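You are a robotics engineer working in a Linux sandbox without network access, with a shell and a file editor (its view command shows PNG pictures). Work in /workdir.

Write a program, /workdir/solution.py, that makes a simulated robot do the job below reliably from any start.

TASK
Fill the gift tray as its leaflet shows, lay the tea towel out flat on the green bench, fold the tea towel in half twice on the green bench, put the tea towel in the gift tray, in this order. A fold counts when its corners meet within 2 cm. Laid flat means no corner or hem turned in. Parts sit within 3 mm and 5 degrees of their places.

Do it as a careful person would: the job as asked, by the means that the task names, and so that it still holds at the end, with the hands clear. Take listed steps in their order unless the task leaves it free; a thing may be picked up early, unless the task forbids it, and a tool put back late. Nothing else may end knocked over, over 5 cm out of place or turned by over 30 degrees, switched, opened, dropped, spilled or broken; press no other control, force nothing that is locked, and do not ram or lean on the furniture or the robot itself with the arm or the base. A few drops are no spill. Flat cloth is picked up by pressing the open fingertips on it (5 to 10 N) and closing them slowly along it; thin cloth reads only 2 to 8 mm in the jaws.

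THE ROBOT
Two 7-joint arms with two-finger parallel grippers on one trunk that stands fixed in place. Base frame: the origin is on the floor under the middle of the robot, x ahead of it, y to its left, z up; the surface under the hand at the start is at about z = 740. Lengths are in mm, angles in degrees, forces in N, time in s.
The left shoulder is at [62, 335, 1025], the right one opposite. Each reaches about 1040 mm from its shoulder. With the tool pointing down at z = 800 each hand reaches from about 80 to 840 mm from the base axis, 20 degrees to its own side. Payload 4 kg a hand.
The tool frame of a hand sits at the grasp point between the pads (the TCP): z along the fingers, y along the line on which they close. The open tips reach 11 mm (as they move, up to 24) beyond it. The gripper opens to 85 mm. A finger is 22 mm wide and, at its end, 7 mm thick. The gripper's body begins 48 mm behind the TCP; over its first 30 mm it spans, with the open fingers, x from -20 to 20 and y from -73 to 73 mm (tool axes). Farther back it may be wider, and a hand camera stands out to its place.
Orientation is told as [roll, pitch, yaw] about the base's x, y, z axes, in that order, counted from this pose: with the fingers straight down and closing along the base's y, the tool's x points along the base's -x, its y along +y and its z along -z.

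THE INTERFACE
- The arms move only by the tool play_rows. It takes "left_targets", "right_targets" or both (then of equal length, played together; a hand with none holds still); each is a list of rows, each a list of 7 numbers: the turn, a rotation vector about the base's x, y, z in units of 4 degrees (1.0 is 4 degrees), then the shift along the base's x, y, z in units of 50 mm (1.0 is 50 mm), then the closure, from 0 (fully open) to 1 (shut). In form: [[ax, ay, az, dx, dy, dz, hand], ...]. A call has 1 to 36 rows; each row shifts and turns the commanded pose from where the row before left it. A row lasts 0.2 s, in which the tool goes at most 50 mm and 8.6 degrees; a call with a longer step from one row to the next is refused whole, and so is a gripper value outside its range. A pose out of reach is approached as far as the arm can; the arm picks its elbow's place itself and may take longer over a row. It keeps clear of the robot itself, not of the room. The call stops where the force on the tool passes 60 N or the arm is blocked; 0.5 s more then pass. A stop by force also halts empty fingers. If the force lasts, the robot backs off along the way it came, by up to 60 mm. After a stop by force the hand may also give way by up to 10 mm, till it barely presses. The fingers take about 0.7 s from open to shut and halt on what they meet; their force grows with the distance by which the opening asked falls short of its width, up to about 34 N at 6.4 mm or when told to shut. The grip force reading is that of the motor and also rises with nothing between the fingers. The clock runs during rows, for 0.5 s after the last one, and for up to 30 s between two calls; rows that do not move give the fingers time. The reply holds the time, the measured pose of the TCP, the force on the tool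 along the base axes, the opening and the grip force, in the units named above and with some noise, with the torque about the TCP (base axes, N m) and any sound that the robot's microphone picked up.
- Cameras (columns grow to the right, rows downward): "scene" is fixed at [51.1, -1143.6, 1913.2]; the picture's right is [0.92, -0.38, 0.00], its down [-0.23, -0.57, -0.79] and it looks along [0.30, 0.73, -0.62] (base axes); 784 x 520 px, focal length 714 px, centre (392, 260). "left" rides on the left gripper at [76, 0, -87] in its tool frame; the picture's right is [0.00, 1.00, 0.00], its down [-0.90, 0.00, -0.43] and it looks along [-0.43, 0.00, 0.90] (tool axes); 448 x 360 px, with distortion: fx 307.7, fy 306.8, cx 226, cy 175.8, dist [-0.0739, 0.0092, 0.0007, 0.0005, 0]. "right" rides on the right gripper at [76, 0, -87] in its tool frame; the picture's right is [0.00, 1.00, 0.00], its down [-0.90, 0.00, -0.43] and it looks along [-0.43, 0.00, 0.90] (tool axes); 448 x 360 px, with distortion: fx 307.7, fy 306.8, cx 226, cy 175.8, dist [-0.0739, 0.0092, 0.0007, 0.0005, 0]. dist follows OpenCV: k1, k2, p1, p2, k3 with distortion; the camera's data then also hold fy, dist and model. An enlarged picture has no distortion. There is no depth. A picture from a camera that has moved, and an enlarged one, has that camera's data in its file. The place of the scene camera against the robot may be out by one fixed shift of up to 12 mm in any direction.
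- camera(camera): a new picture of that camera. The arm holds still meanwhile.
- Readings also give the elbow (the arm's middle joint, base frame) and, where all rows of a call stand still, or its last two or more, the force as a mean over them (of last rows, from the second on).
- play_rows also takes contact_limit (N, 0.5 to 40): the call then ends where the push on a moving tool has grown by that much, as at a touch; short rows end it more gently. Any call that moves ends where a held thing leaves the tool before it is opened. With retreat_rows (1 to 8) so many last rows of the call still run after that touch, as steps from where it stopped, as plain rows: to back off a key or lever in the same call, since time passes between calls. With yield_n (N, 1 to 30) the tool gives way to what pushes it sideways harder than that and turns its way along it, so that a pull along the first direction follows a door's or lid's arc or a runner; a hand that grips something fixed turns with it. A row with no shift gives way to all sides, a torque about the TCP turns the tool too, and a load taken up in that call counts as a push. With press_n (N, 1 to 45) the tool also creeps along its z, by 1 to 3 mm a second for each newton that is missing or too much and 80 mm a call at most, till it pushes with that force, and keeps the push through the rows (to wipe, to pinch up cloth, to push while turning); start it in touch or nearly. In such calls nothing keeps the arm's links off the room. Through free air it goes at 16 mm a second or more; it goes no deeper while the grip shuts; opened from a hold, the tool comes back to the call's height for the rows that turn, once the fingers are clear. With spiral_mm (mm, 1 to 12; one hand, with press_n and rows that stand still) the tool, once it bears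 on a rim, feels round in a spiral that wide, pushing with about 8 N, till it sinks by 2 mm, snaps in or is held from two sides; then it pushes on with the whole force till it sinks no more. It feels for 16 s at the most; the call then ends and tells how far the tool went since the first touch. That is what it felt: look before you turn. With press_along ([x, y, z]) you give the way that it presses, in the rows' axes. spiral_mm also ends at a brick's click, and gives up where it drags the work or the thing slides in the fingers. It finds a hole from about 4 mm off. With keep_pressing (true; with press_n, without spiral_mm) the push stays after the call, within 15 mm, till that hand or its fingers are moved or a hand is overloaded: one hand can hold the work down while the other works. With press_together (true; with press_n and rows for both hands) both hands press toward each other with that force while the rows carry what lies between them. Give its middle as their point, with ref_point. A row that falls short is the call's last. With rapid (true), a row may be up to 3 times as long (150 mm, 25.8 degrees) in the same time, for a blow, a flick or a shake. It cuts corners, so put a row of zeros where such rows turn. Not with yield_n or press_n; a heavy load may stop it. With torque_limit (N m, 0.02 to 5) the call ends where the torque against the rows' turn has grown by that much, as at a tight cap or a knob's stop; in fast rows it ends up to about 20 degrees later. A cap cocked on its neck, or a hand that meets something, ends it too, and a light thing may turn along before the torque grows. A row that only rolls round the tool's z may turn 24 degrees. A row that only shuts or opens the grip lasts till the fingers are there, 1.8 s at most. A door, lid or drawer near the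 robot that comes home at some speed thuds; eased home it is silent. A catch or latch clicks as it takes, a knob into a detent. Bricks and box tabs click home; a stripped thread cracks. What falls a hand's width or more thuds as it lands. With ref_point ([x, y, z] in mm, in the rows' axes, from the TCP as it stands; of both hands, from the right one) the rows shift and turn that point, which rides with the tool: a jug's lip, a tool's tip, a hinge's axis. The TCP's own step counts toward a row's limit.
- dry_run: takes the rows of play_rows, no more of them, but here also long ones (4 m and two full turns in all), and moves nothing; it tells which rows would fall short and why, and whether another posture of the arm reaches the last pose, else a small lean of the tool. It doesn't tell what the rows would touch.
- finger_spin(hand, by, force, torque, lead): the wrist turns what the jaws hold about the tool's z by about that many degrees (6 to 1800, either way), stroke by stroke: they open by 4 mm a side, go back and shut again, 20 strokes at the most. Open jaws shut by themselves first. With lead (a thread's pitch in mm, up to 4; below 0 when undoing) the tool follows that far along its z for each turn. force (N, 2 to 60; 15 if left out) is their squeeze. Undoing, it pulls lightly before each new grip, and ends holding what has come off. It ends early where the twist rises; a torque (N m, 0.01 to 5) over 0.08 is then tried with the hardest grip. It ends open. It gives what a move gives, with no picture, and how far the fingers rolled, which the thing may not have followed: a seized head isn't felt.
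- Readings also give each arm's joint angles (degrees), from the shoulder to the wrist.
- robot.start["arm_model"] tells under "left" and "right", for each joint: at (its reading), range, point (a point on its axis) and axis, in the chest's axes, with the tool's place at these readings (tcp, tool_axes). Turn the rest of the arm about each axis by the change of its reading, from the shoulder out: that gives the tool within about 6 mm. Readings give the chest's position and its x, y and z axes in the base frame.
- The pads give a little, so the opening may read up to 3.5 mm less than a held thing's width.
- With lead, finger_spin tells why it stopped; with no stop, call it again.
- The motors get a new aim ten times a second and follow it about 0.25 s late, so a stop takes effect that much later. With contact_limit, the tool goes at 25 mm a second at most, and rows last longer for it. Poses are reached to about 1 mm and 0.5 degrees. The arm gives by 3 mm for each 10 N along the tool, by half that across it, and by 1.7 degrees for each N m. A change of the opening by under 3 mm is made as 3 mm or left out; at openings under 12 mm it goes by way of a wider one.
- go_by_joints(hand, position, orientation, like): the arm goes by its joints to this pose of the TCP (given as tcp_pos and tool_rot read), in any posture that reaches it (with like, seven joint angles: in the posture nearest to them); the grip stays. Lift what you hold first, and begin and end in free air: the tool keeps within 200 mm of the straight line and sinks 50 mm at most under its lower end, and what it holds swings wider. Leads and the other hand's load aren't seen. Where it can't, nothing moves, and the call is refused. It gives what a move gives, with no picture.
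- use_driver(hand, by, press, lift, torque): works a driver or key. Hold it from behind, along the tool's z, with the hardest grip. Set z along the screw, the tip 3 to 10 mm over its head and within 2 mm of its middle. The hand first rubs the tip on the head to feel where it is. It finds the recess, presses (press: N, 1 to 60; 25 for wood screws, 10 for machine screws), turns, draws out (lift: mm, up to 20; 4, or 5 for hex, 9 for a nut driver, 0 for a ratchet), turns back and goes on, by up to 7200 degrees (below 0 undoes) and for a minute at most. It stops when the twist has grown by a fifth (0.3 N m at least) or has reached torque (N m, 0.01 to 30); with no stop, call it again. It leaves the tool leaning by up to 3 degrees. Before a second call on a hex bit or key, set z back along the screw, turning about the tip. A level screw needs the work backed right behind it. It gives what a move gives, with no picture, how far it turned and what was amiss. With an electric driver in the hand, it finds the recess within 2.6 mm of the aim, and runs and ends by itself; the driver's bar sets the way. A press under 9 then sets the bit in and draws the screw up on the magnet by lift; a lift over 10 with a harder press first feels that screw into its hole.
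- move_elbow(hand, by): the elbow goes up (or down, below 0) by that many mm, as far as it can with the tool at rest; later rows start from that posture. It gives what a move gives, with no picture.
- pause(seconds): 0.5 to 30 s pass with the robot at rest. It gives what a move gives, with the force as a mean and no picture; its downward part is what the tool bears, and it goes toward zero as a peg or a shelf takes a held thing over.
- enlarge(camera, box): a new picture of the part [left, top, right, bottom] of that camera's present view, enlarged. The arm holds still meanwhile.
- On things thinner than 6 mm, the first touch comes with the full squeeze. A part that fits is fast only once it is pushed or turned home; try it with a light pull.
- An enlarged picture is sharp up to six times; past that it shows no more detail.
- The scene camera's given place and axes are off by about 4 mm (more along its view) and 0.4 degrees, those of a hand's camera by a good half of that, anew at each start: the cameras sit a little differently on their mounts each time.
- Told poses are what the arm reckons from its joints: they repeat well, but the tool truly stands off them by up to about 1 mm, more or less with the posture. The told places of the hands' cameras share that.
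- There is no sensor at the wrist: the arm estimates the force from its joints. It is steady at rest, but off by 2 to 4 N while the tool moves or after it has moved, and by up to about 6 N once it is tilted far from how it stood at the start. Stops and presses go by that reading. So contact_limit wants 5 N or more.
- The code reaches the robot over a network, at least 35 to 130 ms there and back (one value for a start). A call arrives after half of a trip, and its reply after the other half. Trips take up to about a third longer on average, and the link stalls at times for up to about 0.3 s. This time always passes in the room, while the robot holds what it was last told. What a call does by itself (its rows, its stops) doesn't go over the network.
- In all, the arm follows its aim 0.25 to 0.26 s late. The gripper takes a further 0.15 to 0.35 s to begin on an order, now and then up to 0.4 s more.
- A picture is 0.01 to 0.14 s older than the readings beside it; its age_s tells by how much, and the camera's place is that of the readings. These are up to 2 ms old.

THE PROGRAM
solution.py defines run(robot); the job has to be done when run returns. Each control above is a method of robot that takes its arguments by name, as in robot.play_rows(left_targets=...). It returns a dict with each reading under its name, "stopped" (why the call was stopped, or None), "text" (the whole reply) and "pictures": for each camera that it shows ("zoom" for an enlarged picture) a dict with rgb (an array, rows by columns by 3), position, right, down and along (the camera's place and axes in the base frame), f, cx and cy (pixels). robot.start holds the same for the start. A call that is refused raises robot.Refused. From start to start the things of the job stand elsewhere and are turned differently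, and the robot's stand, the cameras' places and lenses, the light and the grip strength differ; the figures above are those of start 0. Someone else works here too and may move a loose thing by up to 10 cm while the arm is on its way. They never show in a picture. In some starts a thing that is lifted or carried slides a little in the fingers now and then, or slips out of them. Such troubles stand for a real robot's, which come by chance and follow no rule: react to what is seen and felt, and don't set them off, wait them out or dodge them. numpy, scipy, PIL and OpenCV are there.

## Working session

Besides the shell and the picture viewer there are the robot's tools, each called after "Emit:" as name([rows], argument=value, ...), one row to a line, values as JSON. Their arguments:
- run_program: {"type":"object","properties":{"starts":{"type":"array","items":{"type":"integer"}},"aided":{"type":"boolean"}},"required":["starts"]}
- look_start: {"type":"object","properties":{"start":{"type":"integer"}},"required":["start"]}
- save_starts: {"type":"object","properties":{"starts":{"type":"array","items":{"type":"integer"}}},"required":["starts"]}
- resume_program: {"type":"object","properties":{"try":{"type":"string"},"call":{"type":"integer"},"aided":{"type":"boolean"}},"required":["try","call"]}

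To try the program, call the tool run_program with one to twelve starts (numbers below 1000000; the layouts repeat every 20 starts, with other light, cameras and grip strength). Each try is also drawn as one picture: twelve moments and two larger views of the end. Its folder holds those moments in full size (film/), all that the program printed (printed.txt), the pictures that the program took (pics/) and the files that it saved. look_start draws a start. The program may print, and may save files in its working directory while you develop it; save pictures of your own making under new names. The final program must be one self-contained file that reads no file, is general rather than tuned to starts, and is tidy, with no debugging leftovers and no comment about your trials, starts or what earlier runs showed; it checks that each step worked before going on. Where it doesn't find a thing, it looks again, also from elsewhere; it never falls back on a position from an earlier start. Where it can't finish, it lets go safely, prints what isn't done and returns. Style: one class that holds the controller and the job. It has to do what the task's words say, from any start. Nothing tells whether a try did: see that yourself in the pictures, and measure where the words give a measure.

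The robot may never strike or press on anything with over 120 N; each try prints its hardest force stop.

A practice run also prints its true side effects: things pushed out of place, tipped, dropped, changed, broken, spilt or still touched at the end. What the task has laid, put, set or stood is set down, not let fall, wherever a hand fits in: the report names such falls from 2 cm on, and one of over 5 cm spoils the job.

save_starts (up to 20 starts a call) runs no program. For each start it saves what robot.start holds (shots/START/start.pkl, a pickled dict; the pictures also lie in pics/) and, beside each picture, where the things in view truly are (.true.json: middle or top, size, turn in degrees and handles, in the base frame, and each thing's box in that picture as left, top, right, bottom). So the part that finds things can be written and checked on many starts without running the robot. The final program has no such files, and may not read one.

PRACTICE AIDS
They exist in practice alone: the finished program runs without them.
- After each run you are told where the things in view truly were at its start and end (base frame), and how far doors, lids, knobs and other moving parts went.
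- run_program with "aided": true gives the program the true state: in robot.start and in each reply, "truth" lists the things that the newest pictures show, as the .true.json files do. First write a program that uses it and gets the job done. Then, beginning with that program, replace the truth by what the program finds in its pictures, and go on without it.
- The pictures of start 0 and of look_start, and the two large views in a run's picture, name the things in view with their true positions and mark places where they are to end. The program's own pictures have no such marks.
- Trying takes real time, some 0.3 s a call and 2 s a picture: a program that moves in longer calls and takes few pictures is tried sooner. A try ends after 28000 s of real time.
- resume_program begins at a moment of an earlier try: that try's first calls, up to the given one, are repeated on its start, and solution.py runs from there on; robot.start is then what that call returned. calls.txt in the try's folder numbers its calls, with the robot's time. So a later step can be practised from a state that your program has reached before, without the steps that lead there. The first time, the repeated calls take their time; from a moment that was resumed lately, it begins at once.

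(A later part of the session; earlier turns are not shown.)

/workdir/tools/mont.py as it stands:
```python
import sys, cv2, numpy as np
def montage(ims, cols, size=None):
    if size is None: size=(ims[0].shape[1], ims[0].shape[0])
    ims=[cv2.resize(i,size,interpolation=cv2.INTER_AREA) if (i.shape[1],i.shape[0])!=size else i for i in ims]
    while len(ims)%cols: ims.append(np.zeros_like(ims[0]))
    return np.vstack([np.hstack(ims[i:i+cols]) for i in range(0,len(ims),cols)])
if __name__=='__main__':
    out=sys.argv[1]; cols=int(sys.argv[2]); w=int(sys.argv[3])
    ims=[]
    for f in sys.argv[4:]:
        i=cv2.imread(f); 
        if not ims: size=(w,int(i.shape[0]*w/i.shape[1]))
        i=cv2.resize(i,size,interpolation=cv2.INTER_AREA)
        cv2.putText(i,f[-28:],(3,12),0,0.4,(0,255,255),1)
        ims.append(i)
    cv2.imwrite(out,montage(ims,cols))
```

Emit:
run_program(starts=[19], aided=true)

```text
start 19: the program ran to its end; ended at 3 s after 12 calls; force stops 0; side effects: none; picture: runs/002_start19/film.png
truly, at the start (base frame, mm): gift tray middle [478.0, 324.0, 755.0], turned 98.0 degrees; candle tin middle [584.0, 43.0, 761.0], turned -75.0 degrees; match jar middle [512.0, 37.0, 769.0], turned -50.0 degrees; beeswax votive middle [280.0, 103.0, 765.0], turned 15.0 degrees; tin lid middle [431.0, 86.0, 746.0], turned -98.0 degrees; jar cork middle [344.0, 45.0, 751.0], turned -2.0 degrees; tea towel middle [362.0, -158.0, 760.0], its own corners [[493.0, -72.0, 762.0], [474.0, -175.0, 741.0], [251.0, -197.0, 741.0], [315.0, -79.0, 752.0]], 23% lying open; green bench top [588.0, -244.0, 740.0], turned -90.0 degrees; gift tray top [483.0, 286.0, 744.0], turned 98.0 degrees; gift tray leaflet middle [785.0, 79.0, 873.0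], turned -101.0 degrees
truly, at the end (base frame, mm): gift tray middle [478.0, 324.0, 755.0], turned 98.0 degrees; candle tin middle [584.0, 43.0, 761.0], turned -75.0 degrees; match jar middle [512.0, 37.0, 769.0], turned -50.0 degrees; beeswax votive middle [280.0, 103.0, 765.0], turned 15.0 degrees; tin lid middle [431.0, 86.0, 746.0], turned -98.0 degrees; jar cork middle [344.0, 45.0, 751.0], turned -2.0 degrees; tea towel middle [362.0, -158.0, 760.0], its own corners [[493.0, -72.0, 762.0], [474.0, -175.0, 741.0], [251.0, -197.0, 741.0], [315.0, -79.0, 752.0]], 23% lying open; green bench top [588.0, -244.0, 740.0], turned -90.0 degrees; gift tray top [483.0, 286.0, 744.0], turned 98.0 degrees; yellow t-shirt middle [472.0, -568.0, 775.0], its own corners (two of the hem, then the upper outer ends) [[392.0, -564.0, 743.0], [468.0, -546.0, 742.0], [490.0, -667.0, 741.0], [412.0, -496.0, 743.0]], the middle of its top edge [565.0, -621.0, 742.0], 17% lying open
: 0, "foot_top_z": [740.0, 770.0]}, {"name": "candle tin", "centre": [584.0, 43.0, 761.0], "size": [50.0, 50.0, 42.0], "yaw": -75.0, "tilt": 0, "foot_top_z": [740.0, 782.0]}, {"name": "match jar", "centre": [512.0, 37.0, 769.0], "size": [34.0, 34.0, 58.0], "yaw": -50.0, "tilt": 0, "foot_top_z": [740.0, 798.0]}, {"name": "beeswax votive", "centre": [280.0, 103.0, 765.0], "size": [40.0, 40.0, 50.0], "yaw": 15.0, "tilt": 0, "foot_top_z": [740.0, 790.0]}, {"name": "tin lid", "centre": [431.0, 86.0, 746.0], "size": [57.0, 57.0, 12.0], "yaw": -98.0, "tilt": 0, "foot_top_z": [740.0, 752.0]}, {"name": "jar cork", "centre": [344.0, 45.0, 751.0], "size": [33.0, 33.0, 22.0], "yaw": -2.0, "tilt": 0, "foot_top_z": [740.0, 762.0]}, {"name": "tea towel", "centre": [362.0, -158.0, 760.0], "corners": [[267.0, -260.0, 751.0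], [474.0, -175.0, 741.0], [493.0, -72.0, 762.0], [315.0, -79.0, 752.0]], "top_z": 805.0, "own_corners": [[493.0, -72.0, 762.0], [474.0, -175.0, 741.0], [251.0, -197.0, 741.0], [315.0, -79.0, 752.0]], "lies_open": 0.23}, {"name": "green bench", "top": [588.0, -244.0, 740.0], "size": [1460.0, 700.0], "yaw": -90.0}, {"name": "gift tray", "top": [483.0, 286.0, 744.0], "size": [188.0, 264.0], "yaw": 98.0}, {"name": "yellow t-shirt", "centre": [472.0, -568.0, 775.0], "corners": [[439.0, -665.0, 746.0], [583.0, -626.0, 741.0], [511.0, -484.0, 750.0], [364.0, -501.0, 742.0]], "top_z": 869.0, "own_corners": [[392.0, -564.0, 743.0], [468.0, -546.0, 742.0], [490.0, -667.0, 741.0], [412.0, -496.0, 743.0]], "lies_open": 0.17, "neck": [565.0, -621.0, 742.0]}]
2.60 times; it has an f, cx and cy of its own {'position': array([  52. , -113.3, 2125.7]), 'right': array([ 0.4443, -0.8959,  0.    ]), 'down': array([-0.8449, -0.419 , -0.3326]), 'along': array([ 0.298 ,  0.1478, -0.9431]), 'f': 1857.3, 'cx': 194.4, 'cy': 629.2, 'age_s': 0.033, 'rgb': (520, 784, 3)}
0.93 times; it has an f, cx and cy of its own {'position': array([ 307.1,  285. , 1236.2]), 'right': array([1.5e-03, 1.0e+00, 3.0e-04]), 'down': array([ 0.902 , -0.0014,  0.4318]), 'along': array([ 4.318e-01, -4.000e-04, -9.020e-01]), 'f': 285.2, 'cx': 226.5, 'cy': 175.1, 'age_s': 0.026, 'rgb': (358, 448, 3)}
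3.54 times; it has an f, cx and cy of its own {'position': array([ 307.1,  285. , 1236.2]), 'right': array([1.4e-03, 1.0e+00, 4.0e-04]), 'down': array([ 0.902 , -0.0014,  0.4318]), 'along': array([ 4.318e-01, -3.000e-04, -9.020e-01]), 'f': 1089.8, 'cx': 317.2, 'cy': 271.9, 'age_s': 0.019, 'rgb': (358, 448, 3)}
```

```bash
cd /workdir; ls -R runs/002_start19; cat runs/002_start19/calls.txt; cut -c1-400 runs/002_start19/printed.txt | head -60; cd runs/002_start19/pics; python3 ../../../tools/mont.py ../../../view/a.png 2 784 $(ls *zoom*.png | head -8)
```

```text
runs/002_start19:
calls.txt
film
film.png
pics
printed.txt
solution.py

runs/002_start19/film:
00_0s.png
01_0s.png
02_0s.png
03_2s.png
04_2s.png
05_2s.png
06_2s.png
07_2s.png
08_2s.png
09_3s.png
10_3s.png
11_3s.png

runs/002_start19/pics:
000_left.json
000_left.png
000_right.json
000_right.png
000_scene.json
000_scene.png
002_scene.json
002_scene.png
003_zoom.json
003_zoom.png
004_zoom.json
004_zoom.png
005_zoom.json
005_zoom.png
006_zoom.json
006_zoom.png
007_zoom.json
007_zoom.png
008_zoom.json
008_zoom.png
009_zoom.json
009_zoom.png
010_zoom.json
010_zoom.png
011_zoom.json
011_zoom.png
012_zoom.json
012_zoom.png
1 2.2 s play_rows
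2 2.2 s camera
3 2.3 s enlarge
4 2.4 s enlarge
5 2.4 s enlarge
6 2.5 s enlarge
7 2.5 s enlarge
8 2.6 s enlarge
9 2.7 s enlarge
10 2.7 s enlarge
11 2.8 s enlarge
12 2.9 s enlarge
[{"name": "gift tray", "centre": [478.0, 324.0, 755.0], "size": [280.0, 280.0, 30.0], "yaw": 98.0, "tilt": 0, "foot_top_z": [740.0, 770.0]}, {"name": "candle tin", "centre": [584.0, 43.0, 761.0], "size": [50.0, 50.0, 42.0], "yaw": -75.0, "tilt": 0, "foot_top_z": [740.0, 782.0]}, {"name": "match jar", "centre": [512.0, 37.0, 769.0], "size": [34.0, 34.0, 58.0], "yaw": -50.0, "tilt": 0, "foot_top_z":
t: 2.2
left_tcp_pos: [383.7, 283.8, 1148.6]
left_tool_rot: [-0.1, -0.1, -0.1]
left_wrist_force: [-1.0, 2.6, -0.7]
left_wrist_torque: [-0.43, -0.02, 0.04]
left_opening: 85.2
left_gripper_force: 0.1
left_joint angles: [-41.0, 4.7, -53.0, 84.8, 3.7, 92.3, 168.2]
left_elbow: [77.0, 355.1, 1445.0]
right_tcp_pos: [441.7, -387.2, 1055.2]
right_tool_rot: [0.3, -0.1, 0.1]
right_wrist_force: [-0.4, 0.1, 0.5]
right_wrist_torque: [-0.02, -0.14, -0.19]
right_opening: 85.2
right_gripper_force: 0.1
right_joint angles: [-46.6, 16.8, -49.7, 91.3, 12.7, 77.9, 175.5]
right_elbow: [134.9, -419.9, 1428.9]
left joints allow a turn about the tool's z of: [60.0, -340.0]
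right joints allow a turn about the tool's z of: [360.0, -50.0]
chest position: [0.2, 0.0, 1024.8]
chest axes: [[1.0, 0.0, -0.0001], [0.0, 1.0, -0.0001], [0.0001, 0.0001, 1.0]]
dict_keys(['stopped', 'text', 't', 'left_tcp_pos', 'left_tool_rot', 'left_wrist_force', 'left_wrist_torque', 'left_opening', 'left_gripper_force', 'left_joint angles', 'left_elbow', 'right_tcp_pos', 'right_tool_rot', 'right_wrist_force', 'right_wrist_torque', 'right_opening', 'right_gripper_force', 'right_joint angles', 'right_elbow', "left joints allow a turn about the tool's z of", "right joints
taken
[{"name": "gift tray", "centre": [478.0, 324.0, 755.0], "size": [280.0, 280.0, 30.0], "yaw": 98.0, "tilt": 0, "foot_top_z": [740.0, 770.0]}, {"name": "candle tin", "centre": [584.0, 43.0, 761.0], "size": [50.0, 50.0, 42.0], "yaw": -75.0, "tilt": 0, "foot_top_z": [740.0, 782.0]}, {"name": "match jar", "centre": [512.0, 37.0, 769.0], "size": [34.0, 34.0, 58.0], "yaw": -50.0, "tilt": 0, "foot_top_z":
2.60 times; it has an f, cx and cy of its own {'position': array([  52. , -113.3, 2125.7]), 'right': array([ 0.4443, -0.8959,  0.    ]), 'down': array([-0.8449, -0.419 , -0.3326]), 'along': array([ 0.298 ,  0.1478, -0.9431]), 'f': 1857.3, 'cx': 194.4, 'cy': 629.2, 'age_s': 0.033, 'rgb': (520, 784, 3)}
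0.93 times; it has an f, cx and cy of its own {'position': array([ 307.1,  285. , 1236.2]), 'right': array([1.5e-03, 1.0e+00, 3.0e-04]), 'down': array([ 0.902 , -0.0014,  0.4318]), 'along': array([ 4.318e-01, -4.000e-04, -9.020e-01]), 'f': 285.2, 'cx': 226.5, 'cy': 175.1, 'age_s': 0.026, 'rgb': (358, 448, 3)}
3.54 times; it has an f, cx and cy of its own {'position': array([ 307.1,  285. , 1236.2]), 'right': array([1.4e-03, 1.0e+00, 4.0e-04]), 'down': array([ 0.902 , -0.0014,  0.4318]), 'along': array([ 4.318e-01, -3.000e-04, -9.020e-01]), 'f': 1089.8, 'cx': 317.2, 'cy': 271.9, 'age_s': 0.019, 'rgb': (358, 448, 3)}
```

View /workdir/view/a.png

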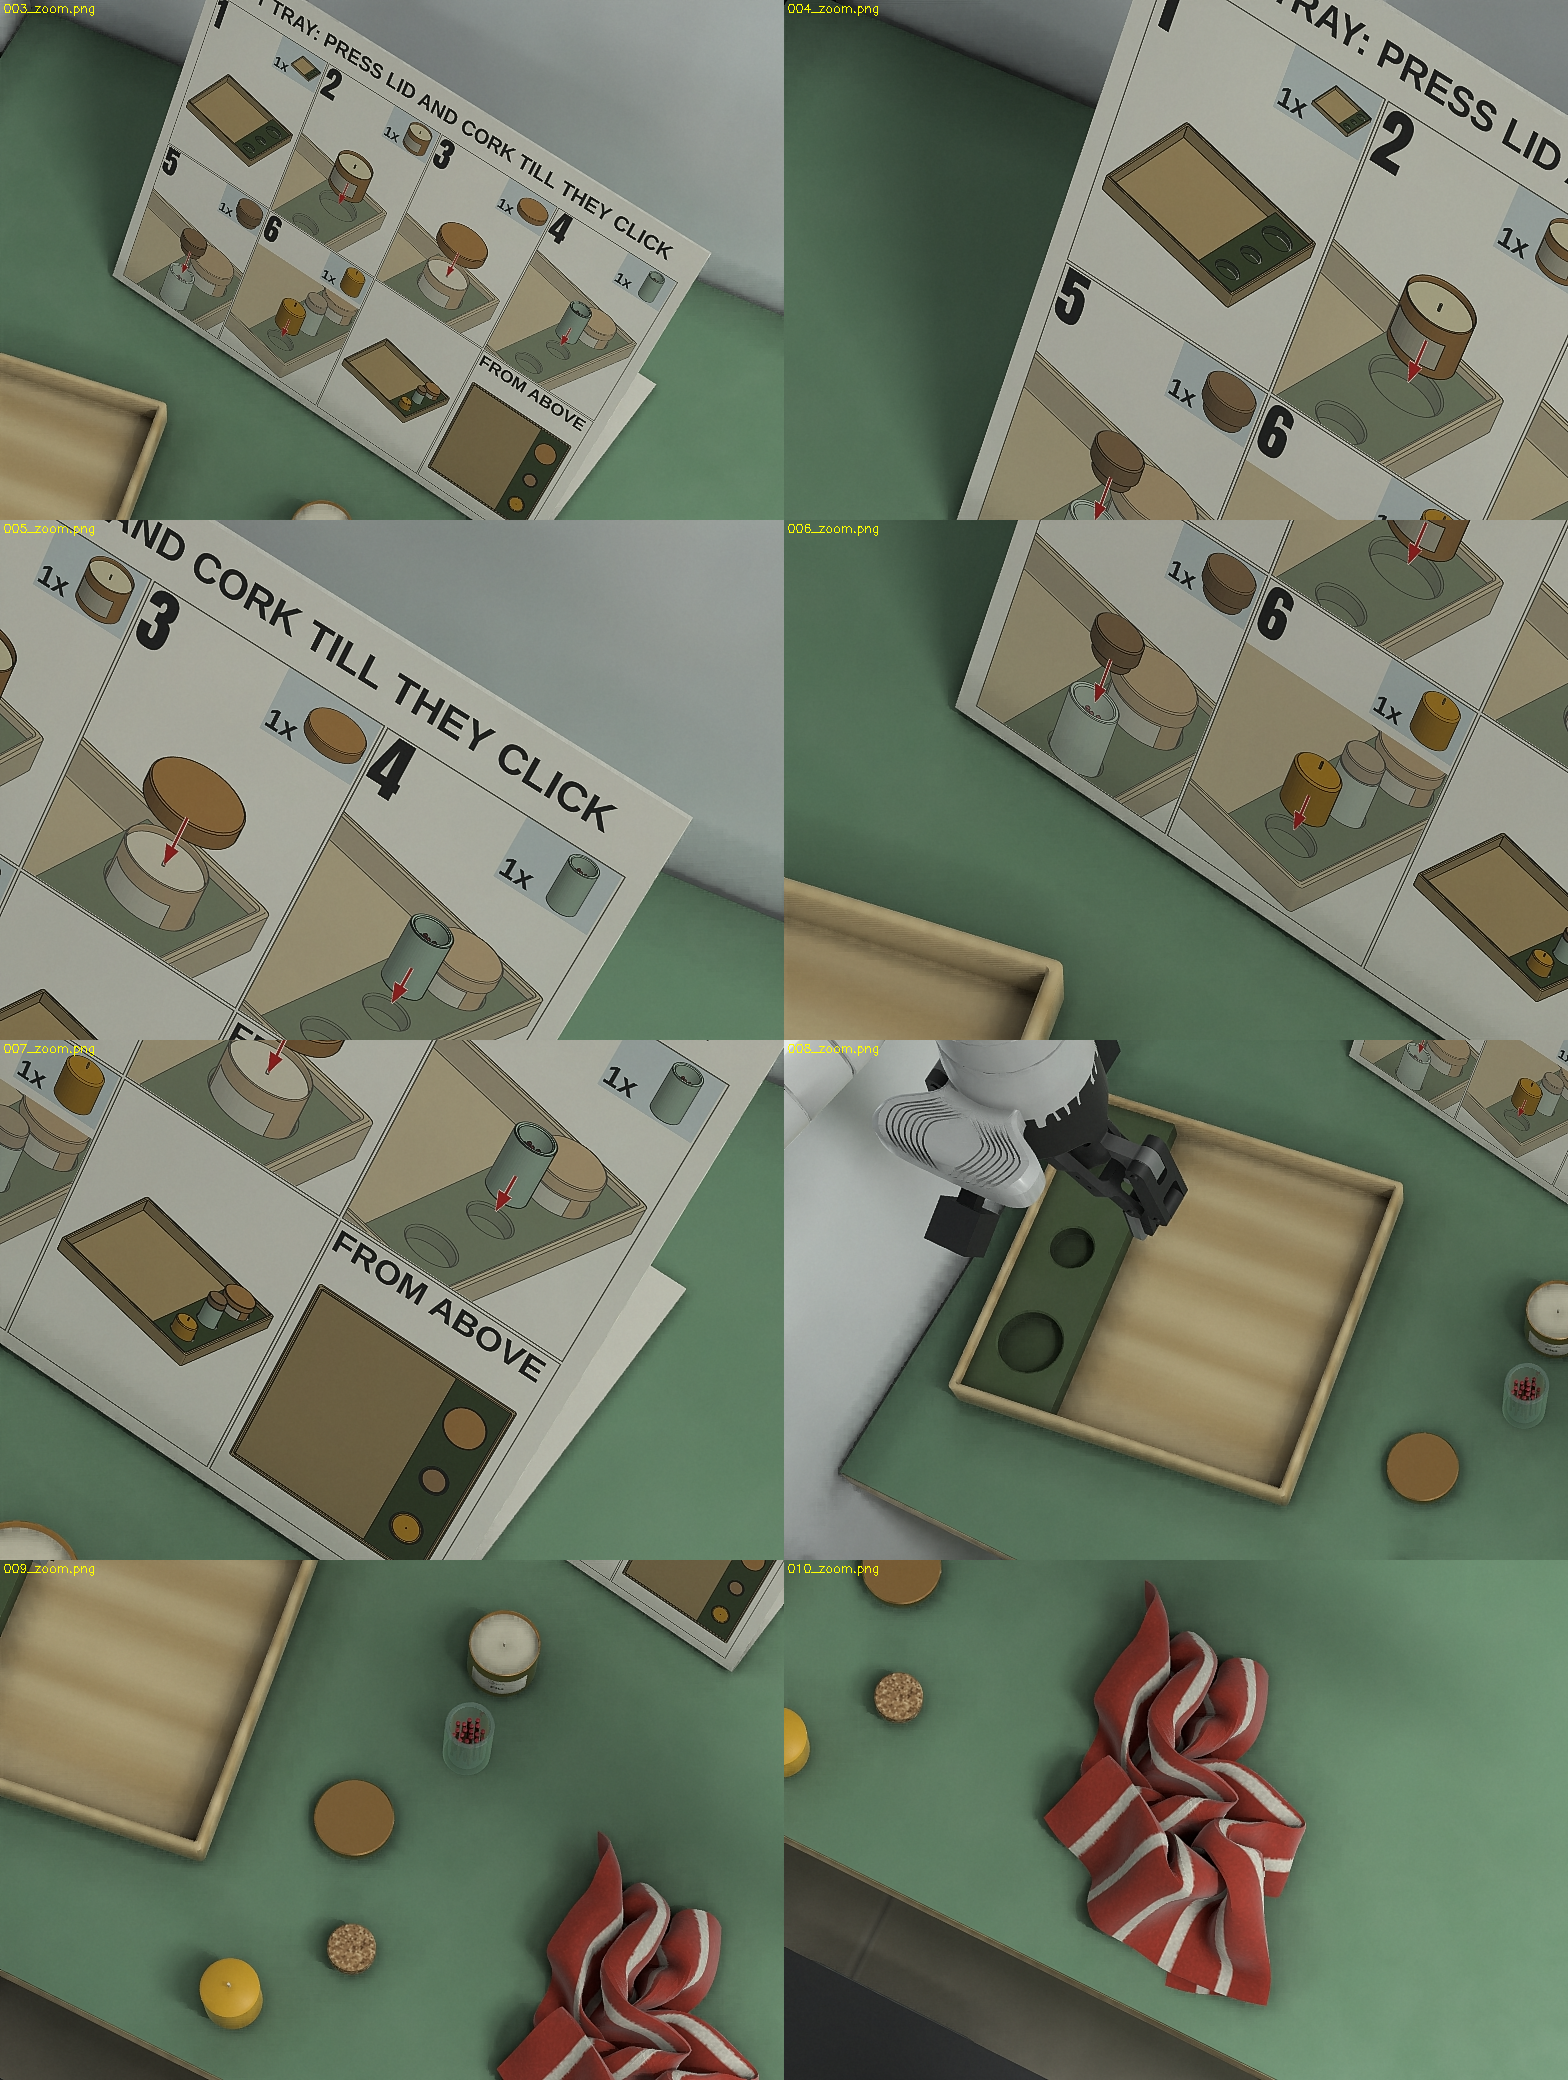

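```bash
cd /workdir; pip list 2>/dev/null | head -40; mkdir -p dev; cat > dev/base0.py <<'E'
import numpy as np, cv2, time, json, pickle
from scipy.spatial.transform import Rotation as Rot
np.set_printoptions(precision=1, suppress=True, linewidth=200)
DOWN = np.diag([-1.0, 1.0, -1.0])
def orient(yaw=0.0, tilt=0.0, lean=0.0):
    """yaw about the vertical, tilt about the closing line, lean across it"""
    return Rot.from_euler('xyz', [lean, tilt, yaw], degrees=True).as_matrix() @ DOWN
class B:
    def __init__(s, robot):
        s.robot = robot; s.last = robot.start; s.grip = {h: (0.0 if robot.start[h+'_opening']>80 else 1.0 if robot.start[h+'_opening']<10 else 1-robot.start[h+'_opening']/85) for h in ('left','right')}
        s.truth = {}; s.take(robot.start); s.n=0
    def take(s, r):
        if 'left_tcp_pos' in r: s.last = r
        for o in r.get('truth') or []:
            s.truth[o['name'] + ('_top' if 'top' in o else '')] = o
        return r
    def call(s, name, **k):
        s.n+=1
        return s.take(getattr(s.robot, name)(**k))
    def pos(s, h): return np.array(s.last[h + '_tcp_pos'], float)
    def rot(s, h): return Rot.from_euler('xyz', s.last[h + '_tool_rot'], degrees=True).as_matrix() @ DOWN
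    def force(s,h): return np.array(s.last[h+'_wrist_force'])
    def log(s, tag, *hs):
        for h in hs:
            l=s.last
            print(f"[{s.n} t{l['t']:.1f}] {tag} {h} p{l[h+'_tcp_pos']} r{l[h+'_tool_rot']} F{l[h+'_wrist_force']} o{l[h+'_opening']} g{l[h+'_gripper_force']} j{l[h+'_joint angles']} e{l[h+'_elbow']} {l['stopped'] or ''} {l.get('sound','')}")
    def move(s, step=45.0, turn=8.0, still=0, opts={}, **goals):
        """goals: hand=(pos, R, grip)"""
        d = {}; n = 1
        for h, g in goals.items():
            p, R, c = (list(g) + [None, None])[:3]
            dp = np.zeros(3) if p is None else np.array(p, float) - s.pos(h)
            w = np.zeros(3) if R is None else np.degrees(Rot.from_matrix(R @ s.rot(h).T).as_rotvec())
            if c is not None: s.grip[h] = c
            d[h] = dp, w
            n = max(n, int(np.ceil(np.linalg.norm(dp) / step)), int(np.ceil(np.linalg.norm(w) / turn)))
        rows = {h: [[*(w / n / 4), *(dp / n / 50), s.grip[h]]] * n + [[0]*6+[s.grip[h]]]*still for h, (dp, w) in d.items()}
        return s.play(rows, **opts)
    def play(s, rows, **opts):
        n = len(next(iter(rows.values())))
        for i in range(0, n, 36):
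            r = s.call('play_rows', **{h + '_targets': [[float(v) for v in x] for x in q[i:i + 36]] for h, q in rows.items()}, **opts)
            if r['stopped']: break
        return r
    def joints(s,h,p,R,like=None):
        e=Rot.from_matrix(R@DOWN).as_euler('xyz',degrees=True)
        k={} if like is None else {'like':like}
        return s.call('go_by_joints',hand=h,position=[float(v) for v in p],orientation=[float(v) for v in e],**k)
    def pic(s,c,box=None):
        if box is None: return s.call('camera',camera=c)['pictures'][c]
        return s.call('enlarge',camera=c,box=box)['pictures']['zoom']
    def towel(s):
        s.pic('scene'); t=s.truth['tea towel']; print('   towel',t['own_corners'],t['lies_open'],t['top_z']); return np.array(t['own_corners'])
E
cat dev/base0.py > solution.py; cat >> solution.py <<'E'
def run(robot):
    b=B(robot); t0=time.time()
    b.move(left=([300,300,1150],))
    c=b.towel()
    print(b.truth['tea towel'])
    R='right'
    # pinch corner 2 (251,-197)
    b.move(right=([270,-200,900],orient(-60),0.5)); b.log('above',R); print(b.last['text'])
    b.pic(R)
    b.move(right=([262,-195,800],None)); b.log('above',R)
    b.move(right=([262,-195,740],None),opts=dict(contact_limit=6)); b.log('touch',R); print(b.last['text'])
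    b.pic(R)
    b.play({R:[[0]*6+[0.5]]*3+[[0]*6+[g] for g in np.linspace(0.5,1,10)]+[[0]*6+[1]]*2},press_n=7); b.grip[R]=1; b.log('pinch',R); print(b.last['text'])
    b.pic(R); print(time.time()-t0)
    b.move(right=([300,-195,900],None),step=30); b.log('lift',R)
    b.pic(R); b.towel()
    b.move(right=([400,-195,1100],None),step=30); b.log('lift',R); b.towel()
    b.move(right=([400,-195,1300],None),step=30); b.log('lift',R); b.towel()
    b.call('pause',seconds=2); b.towel(); b.pic(R)
    print(time.time()-t0)
E
```

```text
(no output)
```

Emit:
run_program(starts=[19], aided=true)

```text
start 19: the program ran to its end; ended at 27 s after 19 calls; force stops 0; side effects: gift towel is still touched; picture: runs/003_start19/film.png
truly, at the start (base frame, mm): gift tray middle [478.0, 324.0, 755.0], turned 98.0 degrees; candle tin middle [584.0, 43.0, 761.0], turned -75.0 degrees; match jar middle [512.0, 37.0, 769.0], turned -50.0 degrees; beeswax votive middle [280.0, 103.0, 765.0], turned 15.0 degrees; tin lid middle [431.0, 86.0, 746.0], turned -98.0 degrees; jar cork middle [344.0, 45.0, 751.0], turned -2.0 degrees; tea towel middle [362.0, -158.0, 760.0], its own corners [[493.0, -72.0, 762.0], [474.0, -175.0, 741.0], [251.0, -197.0, 741.0], [315.0, -79.0, 752.0]], 23% lying open; green bench top [588.0, -244.0, 740.0], turned -90.0 degrees; gift tray top [483.0, 286.0, 744.0], turned 98.0 degrees; gift tray leaflet middle [785.0, 79.0, 873.0], turned -101.0 degrees
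truly, at the end (base frame, mm): gift tray middle [478.0, 324.0, 755.0], turned 98.0 degrees; candle tin middle [584.0, 43.0, 761.0], turned -75.0 degrees; match jar middle [512.0, 37.0, 769.0], turned -50.0 degrees; beeswax votive middle [280.0, 103.0, 765.0], turned 15.0 degrees; tin lid middle [431.0, 86.0, 746.0], turned -98.0 degrees; jar cork middle [344.0, 45.0, 751.0], turned -2.0 degrees; tea towel middle [399.0, -204.0, 1032.0], its own corners [[472.0, -179.0, 804.0], [387.0, -235.0, 826.0], [435.0, -276.0, 1190.0], [343.0, -210.0, 1114.0]], 10% lying open; green bench top [588.0, -244.0, 740.0], turned -90.0 degrees; gift tray top [483.0, 286.0, 744.0], turned 98.0 degrees
: [0.06, -0.09, -0.05]
right_opening: 42.3
right_gripper_force: 0.0
right_joint angles: [28.4, 31.0, -6.9, 143.9, 34.4, 6.4, 51.4]
right_elbow: [252.9, -232.0, 1386.0]
right joints allow a turn about the tool's z of: [330.0, -170.0]
chest position: [0.1, -0.1, 1024.8]
chest axes: [[1.0, 0.0, 0.0], [0.0, 1.0, 0.0], [0.0, 0.0, 1.0]]
stopped in row 2 (right hand): the force on the tool changed by as much as was asked; the commanded pose now lies on the row's line, as far along as the tool got
[8 t17.3] pinch right p[262.5, -194.1, 765.8] r[0.1, -0.2, -60.1] F[0.9, -0.6, 7.1] o2.0 g11.3 j[28.4, 30.7, -7.2, 143.7, 34.3, 7.0, 51.2] e[251.2, -232.9, 1387.0]  
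t: 17.3
left_tcp_pos: [299.9, 300.1, 1149.5]
left_tool_rot: [0.0, 0.0, 0.0]
left_wrist_force: [0.3, 0.8, 0.4]
left_mean force: [0.52, 0.98, 0.18]
left_wrist_torque: [-0.3, 0.02, -0.05]
left_opening: 85.2
left_gripper_force: 0.1
left_joint angles: [-1.8, -9.8, -6.7, 96.1, -1.1, 93.6, 175.2]
left_elbow: [-12.0, 333.1, 1439.1]
right_tcp_pos: [262.5, -194.1, 765.8]
right_tool_rot: [0.1, -0.2, -60.1]
right_wrist_force: [0.9, -0.6, 7.1]
right_mean force: [0.34, -0.13, 7.16]
right_wrist_torque: [0.11, -0.01, -0.07]
right_opening: 2.0
right_gripper_force: 11.3
right_joint angles: [28.4, 30.7, -7.2, 143.7, 34.3, 7.0, 51.2]
right_elbow: [251.2, -232.9, 1387.0]
right joints allow a turn about the tool's z of: [330.0, -170.0]
chest position: [0.1, -0.1, 1024.8]
chest axes: [[1.0, 0.0, 0.0], [0.0, 1.0, 0.0], [0.0, 0.0, 1.0]]
43.225595474243164
[10 t18.9] lift right p[299.5, -195.2, 897.2] r[0.0, -0.1, -60.0] F[-1.1, 0.2, -1.2] o2.0 g11.5 j[-3.1, 12.0, -37.2, 128.2, 10.9, 42.7, 78.4] e[143.1, -341.0, 1437.0]  
   towel [[493.0, -72.0, 762.0], [474.0, -176.0, 741.0], [233.0, -227.0, 834.0], [270.0, -144.0, 741.0]] 0.21 889.0
[13 t21.1] lift right p[400.8, -195.9, 1099.9] r[-0.1, -0.1, -60.0] F[-0.1, 0.3, 0.2] o2.0 g11.1 j[-8.4, 9.9, -35.8, 87.7, 5.9, 84.4, 92.3] e[127.0, -345.9, 1440.2]  
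   towel [[473.0, -60.0, 748.0], [500.0, -166.0, 741.0], [335.0, -230.0, 1034.0], [373.0, -224.0, 936.0]] 0.15 1092.0
[15 t24.0] lift right p[399.4, -194.4, 1272.1] r[-0.1, -0.1, -60.0] F[-0.2, 0.3, 0.3] o2.0 g11.3 j[13.7, 12.4, -12.2, 50.2, 3.1, 117.6, 95.8] e[148.1, -314.1, 1436.0]  
   towel [[471.0, -191.0, 803.0], [382.0, -232.0, 826.0], [449.0, -272.0, 1191.0], [342.0, -213.0, 1115.0]] 0.11 1264.0
   towel [[473.0, -180.0, 804.0], [386.0, -235.0, 826.0], [436.0, -276.0, 1190.0], [343.0, -210.0, 1114.0]] 0.1 1264.0
73.94192695617676
```

View /workdir/runs/003_start19/film.png

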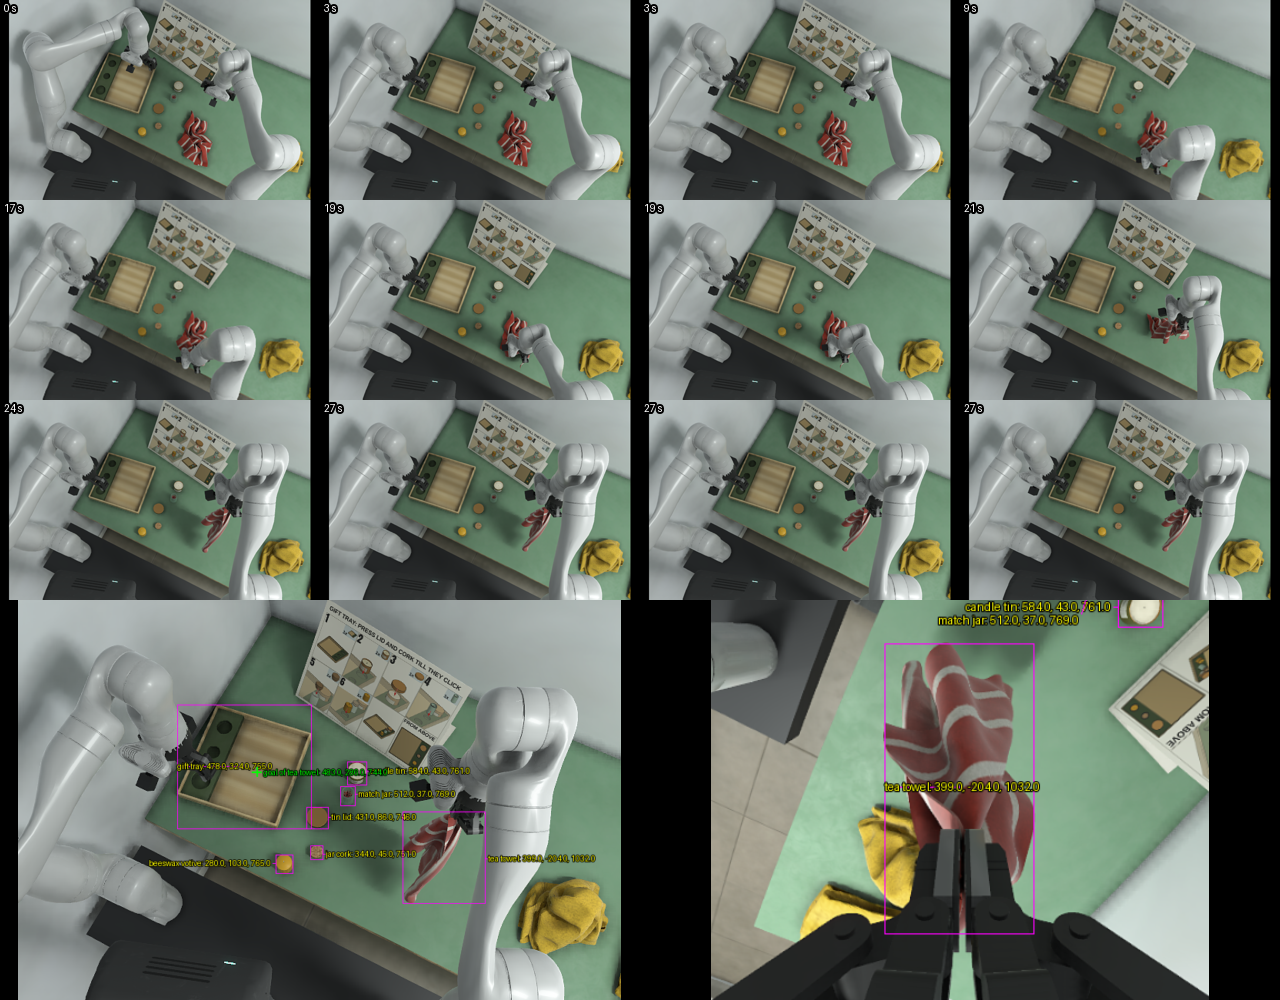

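```bash
cd /workdir; grep -E '^\[|towel' runs/003_start19/printed.txt | cut -c1-260| head -8; cat runs/003_start19/calls.txt | tr '\n' ';'; cd runs/003_start19/pics; python3 ../../../tools/mont.py ../../../view/a.png 3 448 $(ls *right*.png | tail -n +2)
```

```text
   towel [[493.0, -72.0, 762.0], [474.0, -175.0, 741.0], [251.0, -197.0, 741.0], [315.0, -79.0, 752.0]] 0.23 805.0
{'name': 'tea towel', 'centre': [362.0, -158.0, 760.0], 'corners': [[267.0, -260.0, 751.0], [474.0, -175.0, 741.0], [493.0, -72.0, 762.0], [315.0, -79.0, 752.0]], 'top_z': 805.0, 'own_corners': [[493.0, -72.0, 762.0], [474.0, -175.0, 741.0], [251.0, -197.0, 74
[3 t5.1] above right p[270.1, -200.5, 900.6] r[0.0, 0.0, -60.1] F[0.2, 1.4, 1.7] o42.3 g0.0 j[0.1, 7.1, -34.0, 132.2, 6.0, 42.1, 81.5] e[108.1, -336.0, 1443.0]  
[5 t6.3] above right p[262.6, -194.3, 799.9] r[-0.2, 0.1, -60.0] F[-0.4, -0.8, 1.2] o42.3 g0.0 j[17.9, 24.5, -19.8, 141.5, 27.8, 17.4, 57.2] e[225.9, -282.0, 1409.0]  
[6 t8.7] touch right p[262.0, -194.1, 764.3] r[0.0, 0.0, -60.0] F[-0.7, 0.6, 2.7] o42.3 g0.0 j[28.4, 31.0, -6.9, 143.9, 34.4, 6.4, 51.4] e[252.9, -232.0, 1386.0] stopped in row 2 (right hand): the force on the tool changed by as much as was asked; the commande
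[8 t17.3] pinch right p[262.5, -194.1, 765.8] r[0.1, -0.2, -60.1] F[0.9, -0.6, 7.1] o2.0 g11.3 j[28.4, 30.7, -7.2, 143.7, 34.3, 7.0, 51.2] e[251.2, -232.9, 1387.0]  
[10 t18.9] lift right p[299.5, -195.2, 897.2] r[0.0, -0.1, -60.0] F[-1.1, 0.2, -1.2] o2.0 g11.5 j[-3.1, 12.0, -37.2, 128.2, 10.9, 42.7, 78.4] e[143.1, -341.0, 1437.0]  
   towel [[493.0, -72.0, 762.0], [474.0, -176.0, 741.0], [233.0, -227.0, 834.0], [270.0, -144.0, 741.0]] 0.21 889.0
1 2.9 s play_rows;2 2.9 s camera;3 5.1 s play_rows;4 5.2 s camera;5 6.3 s play_rows;6 8.7 s play_rows;7 8.7 s camera;8 17.3 s play_rows;9 17.3 s camera;10 18.9 s play_rows;11 18.9 s camera;12 19.0 s camera;13 21.1 s play_rows;14 21.2 s camera;15 24.0 s play_rows;16 24.0 s camera;17 26.6 s pause;18 26.6 s camera;19 26.7 s camera;
```

View /workdir/view/a.png

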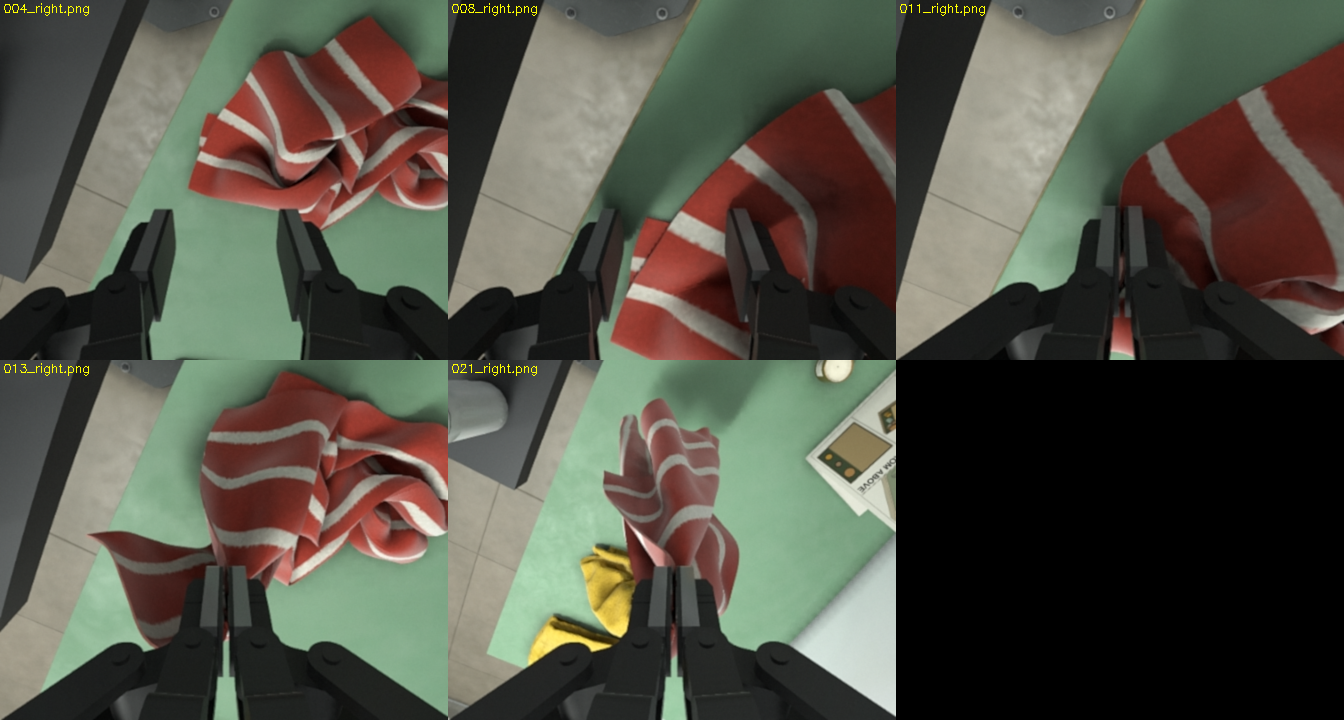

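```bash
cd /workdir; cat dev/base0.py > solution.py; cat >> solution.py <<'E'
CAM=np.array([76,0,-87.])
def run(robot):
    b=B(robot); t0=time.time(); L='left';R='right'
    b.pic('scene')
    T=b.truth
    tr=T['gift tray']; c=np.array(tr['centre']); a=np.radians(tr['yaw']); u=np.array([np.cos(a),np.sin(a),0]); v=np.array([-u[1],u[0],0])
    def look(P,yaw,tilt,h,half=60):
        Rm=orient(yaw,tilt); cam=np.array([P[0],P[1],h])
        b.move(left=(cam-Rm@CAM,Rm)); b.log('look',L)
        p=b.pic(L)
        d=np.array(P)-p['position']; z=d@p['along']; uu=p['cx']+p['f']*(d@p['right'])/z; vv=p['cy']+p['f']*(d@p['down'])/z
        w=half*p['f']/z
        b.pic(L,[int(uu-w*1.24),int(vv-w),int(uu+w*1.24),int(vv+w)])
    b.move(right=([450,-350,1050],))
    b.joints(L,[450,200,1000],orient(90)); b.log('j',L)
    for k in (-85,0,85):
        look(c+u*98+v*k-[0,0,0],90,0,930,40) if False else None
    # wells from straight above, camera on the -y side
    for k in (-85,0,85):
        P=c+u*98+v*k
        Rm=orient(90,0); cam=np.array([P[0],P[1]-(110 if u[1]>0 else 20),960])
        b.move(left=(cam-Rm@CAM,Rm)); b.log('look',L); p=b.pic(L)
        d=np.array(P)-p['position']; z=d@p['along']; uu=p['cx']+p['f']*(d@p['right'])/z; vv=p['cy']+p['f']*(d@p['down'])/z
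        w=45*p['f']/z
        b.pic(L,[int(uu-w*1.24),max(0,int(vv-w)),int(uu+w*1.24),int(vv+w)])
    for n in ['candle tin','match jar','tin lid','jar cork','beeswax votive']:
        P=np.array(T[n]['centre'])
        Rm=orient(90,0); cam=np.array([P[0],P[1]-76,960])
        b.move(left=(cam-Rm@CAM,Rm)); b.log('look',L); p=b.pic(L)
        d=np.array(P)-p['position']; z=d@p['along']; uu=p['cx']+p['f']*(d@p['right'])/z; vv=p['cy']+p['f']*(d@p['down'])/z
        w=40*p['f']/z
        b.pic(L,[int(uu-w*1.24),max(0,int(vv-w)),int(uu+w*1.24),int(vv+w)])
    # side view of the left hand
    b.move(left=([450,100,950],orient(0+180)))
    b.log('side',L)
    Rm=orient(90,-64.5)
    b.joints(R,np.array([450,-350,1100])-Rm@CAM,Rm); b.log('cam',R); b.pic(R,[0,0,448,360])
    b.move(left=([450,100,950],orient(90),1.0)); b.pic(R,[0,0,448,360])
    b.move(left=(None,None,0.0),still=4); b.pic(R,[0,0,448,360])
    # wall
    b.move(left=([450,250,1000],orient(90,-80),1.0)); b.log('wall',L)
    b.move(left=([450,420,1000],)); b.log('wall',L)
    b.move(left=([450,620,1000],),opts=dict(contact_limit=5)); b.log('wall',L)
    b.move(left=([450,400,1000],))
    print(time.time()-t0)
E
```

```text
(no output)
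```

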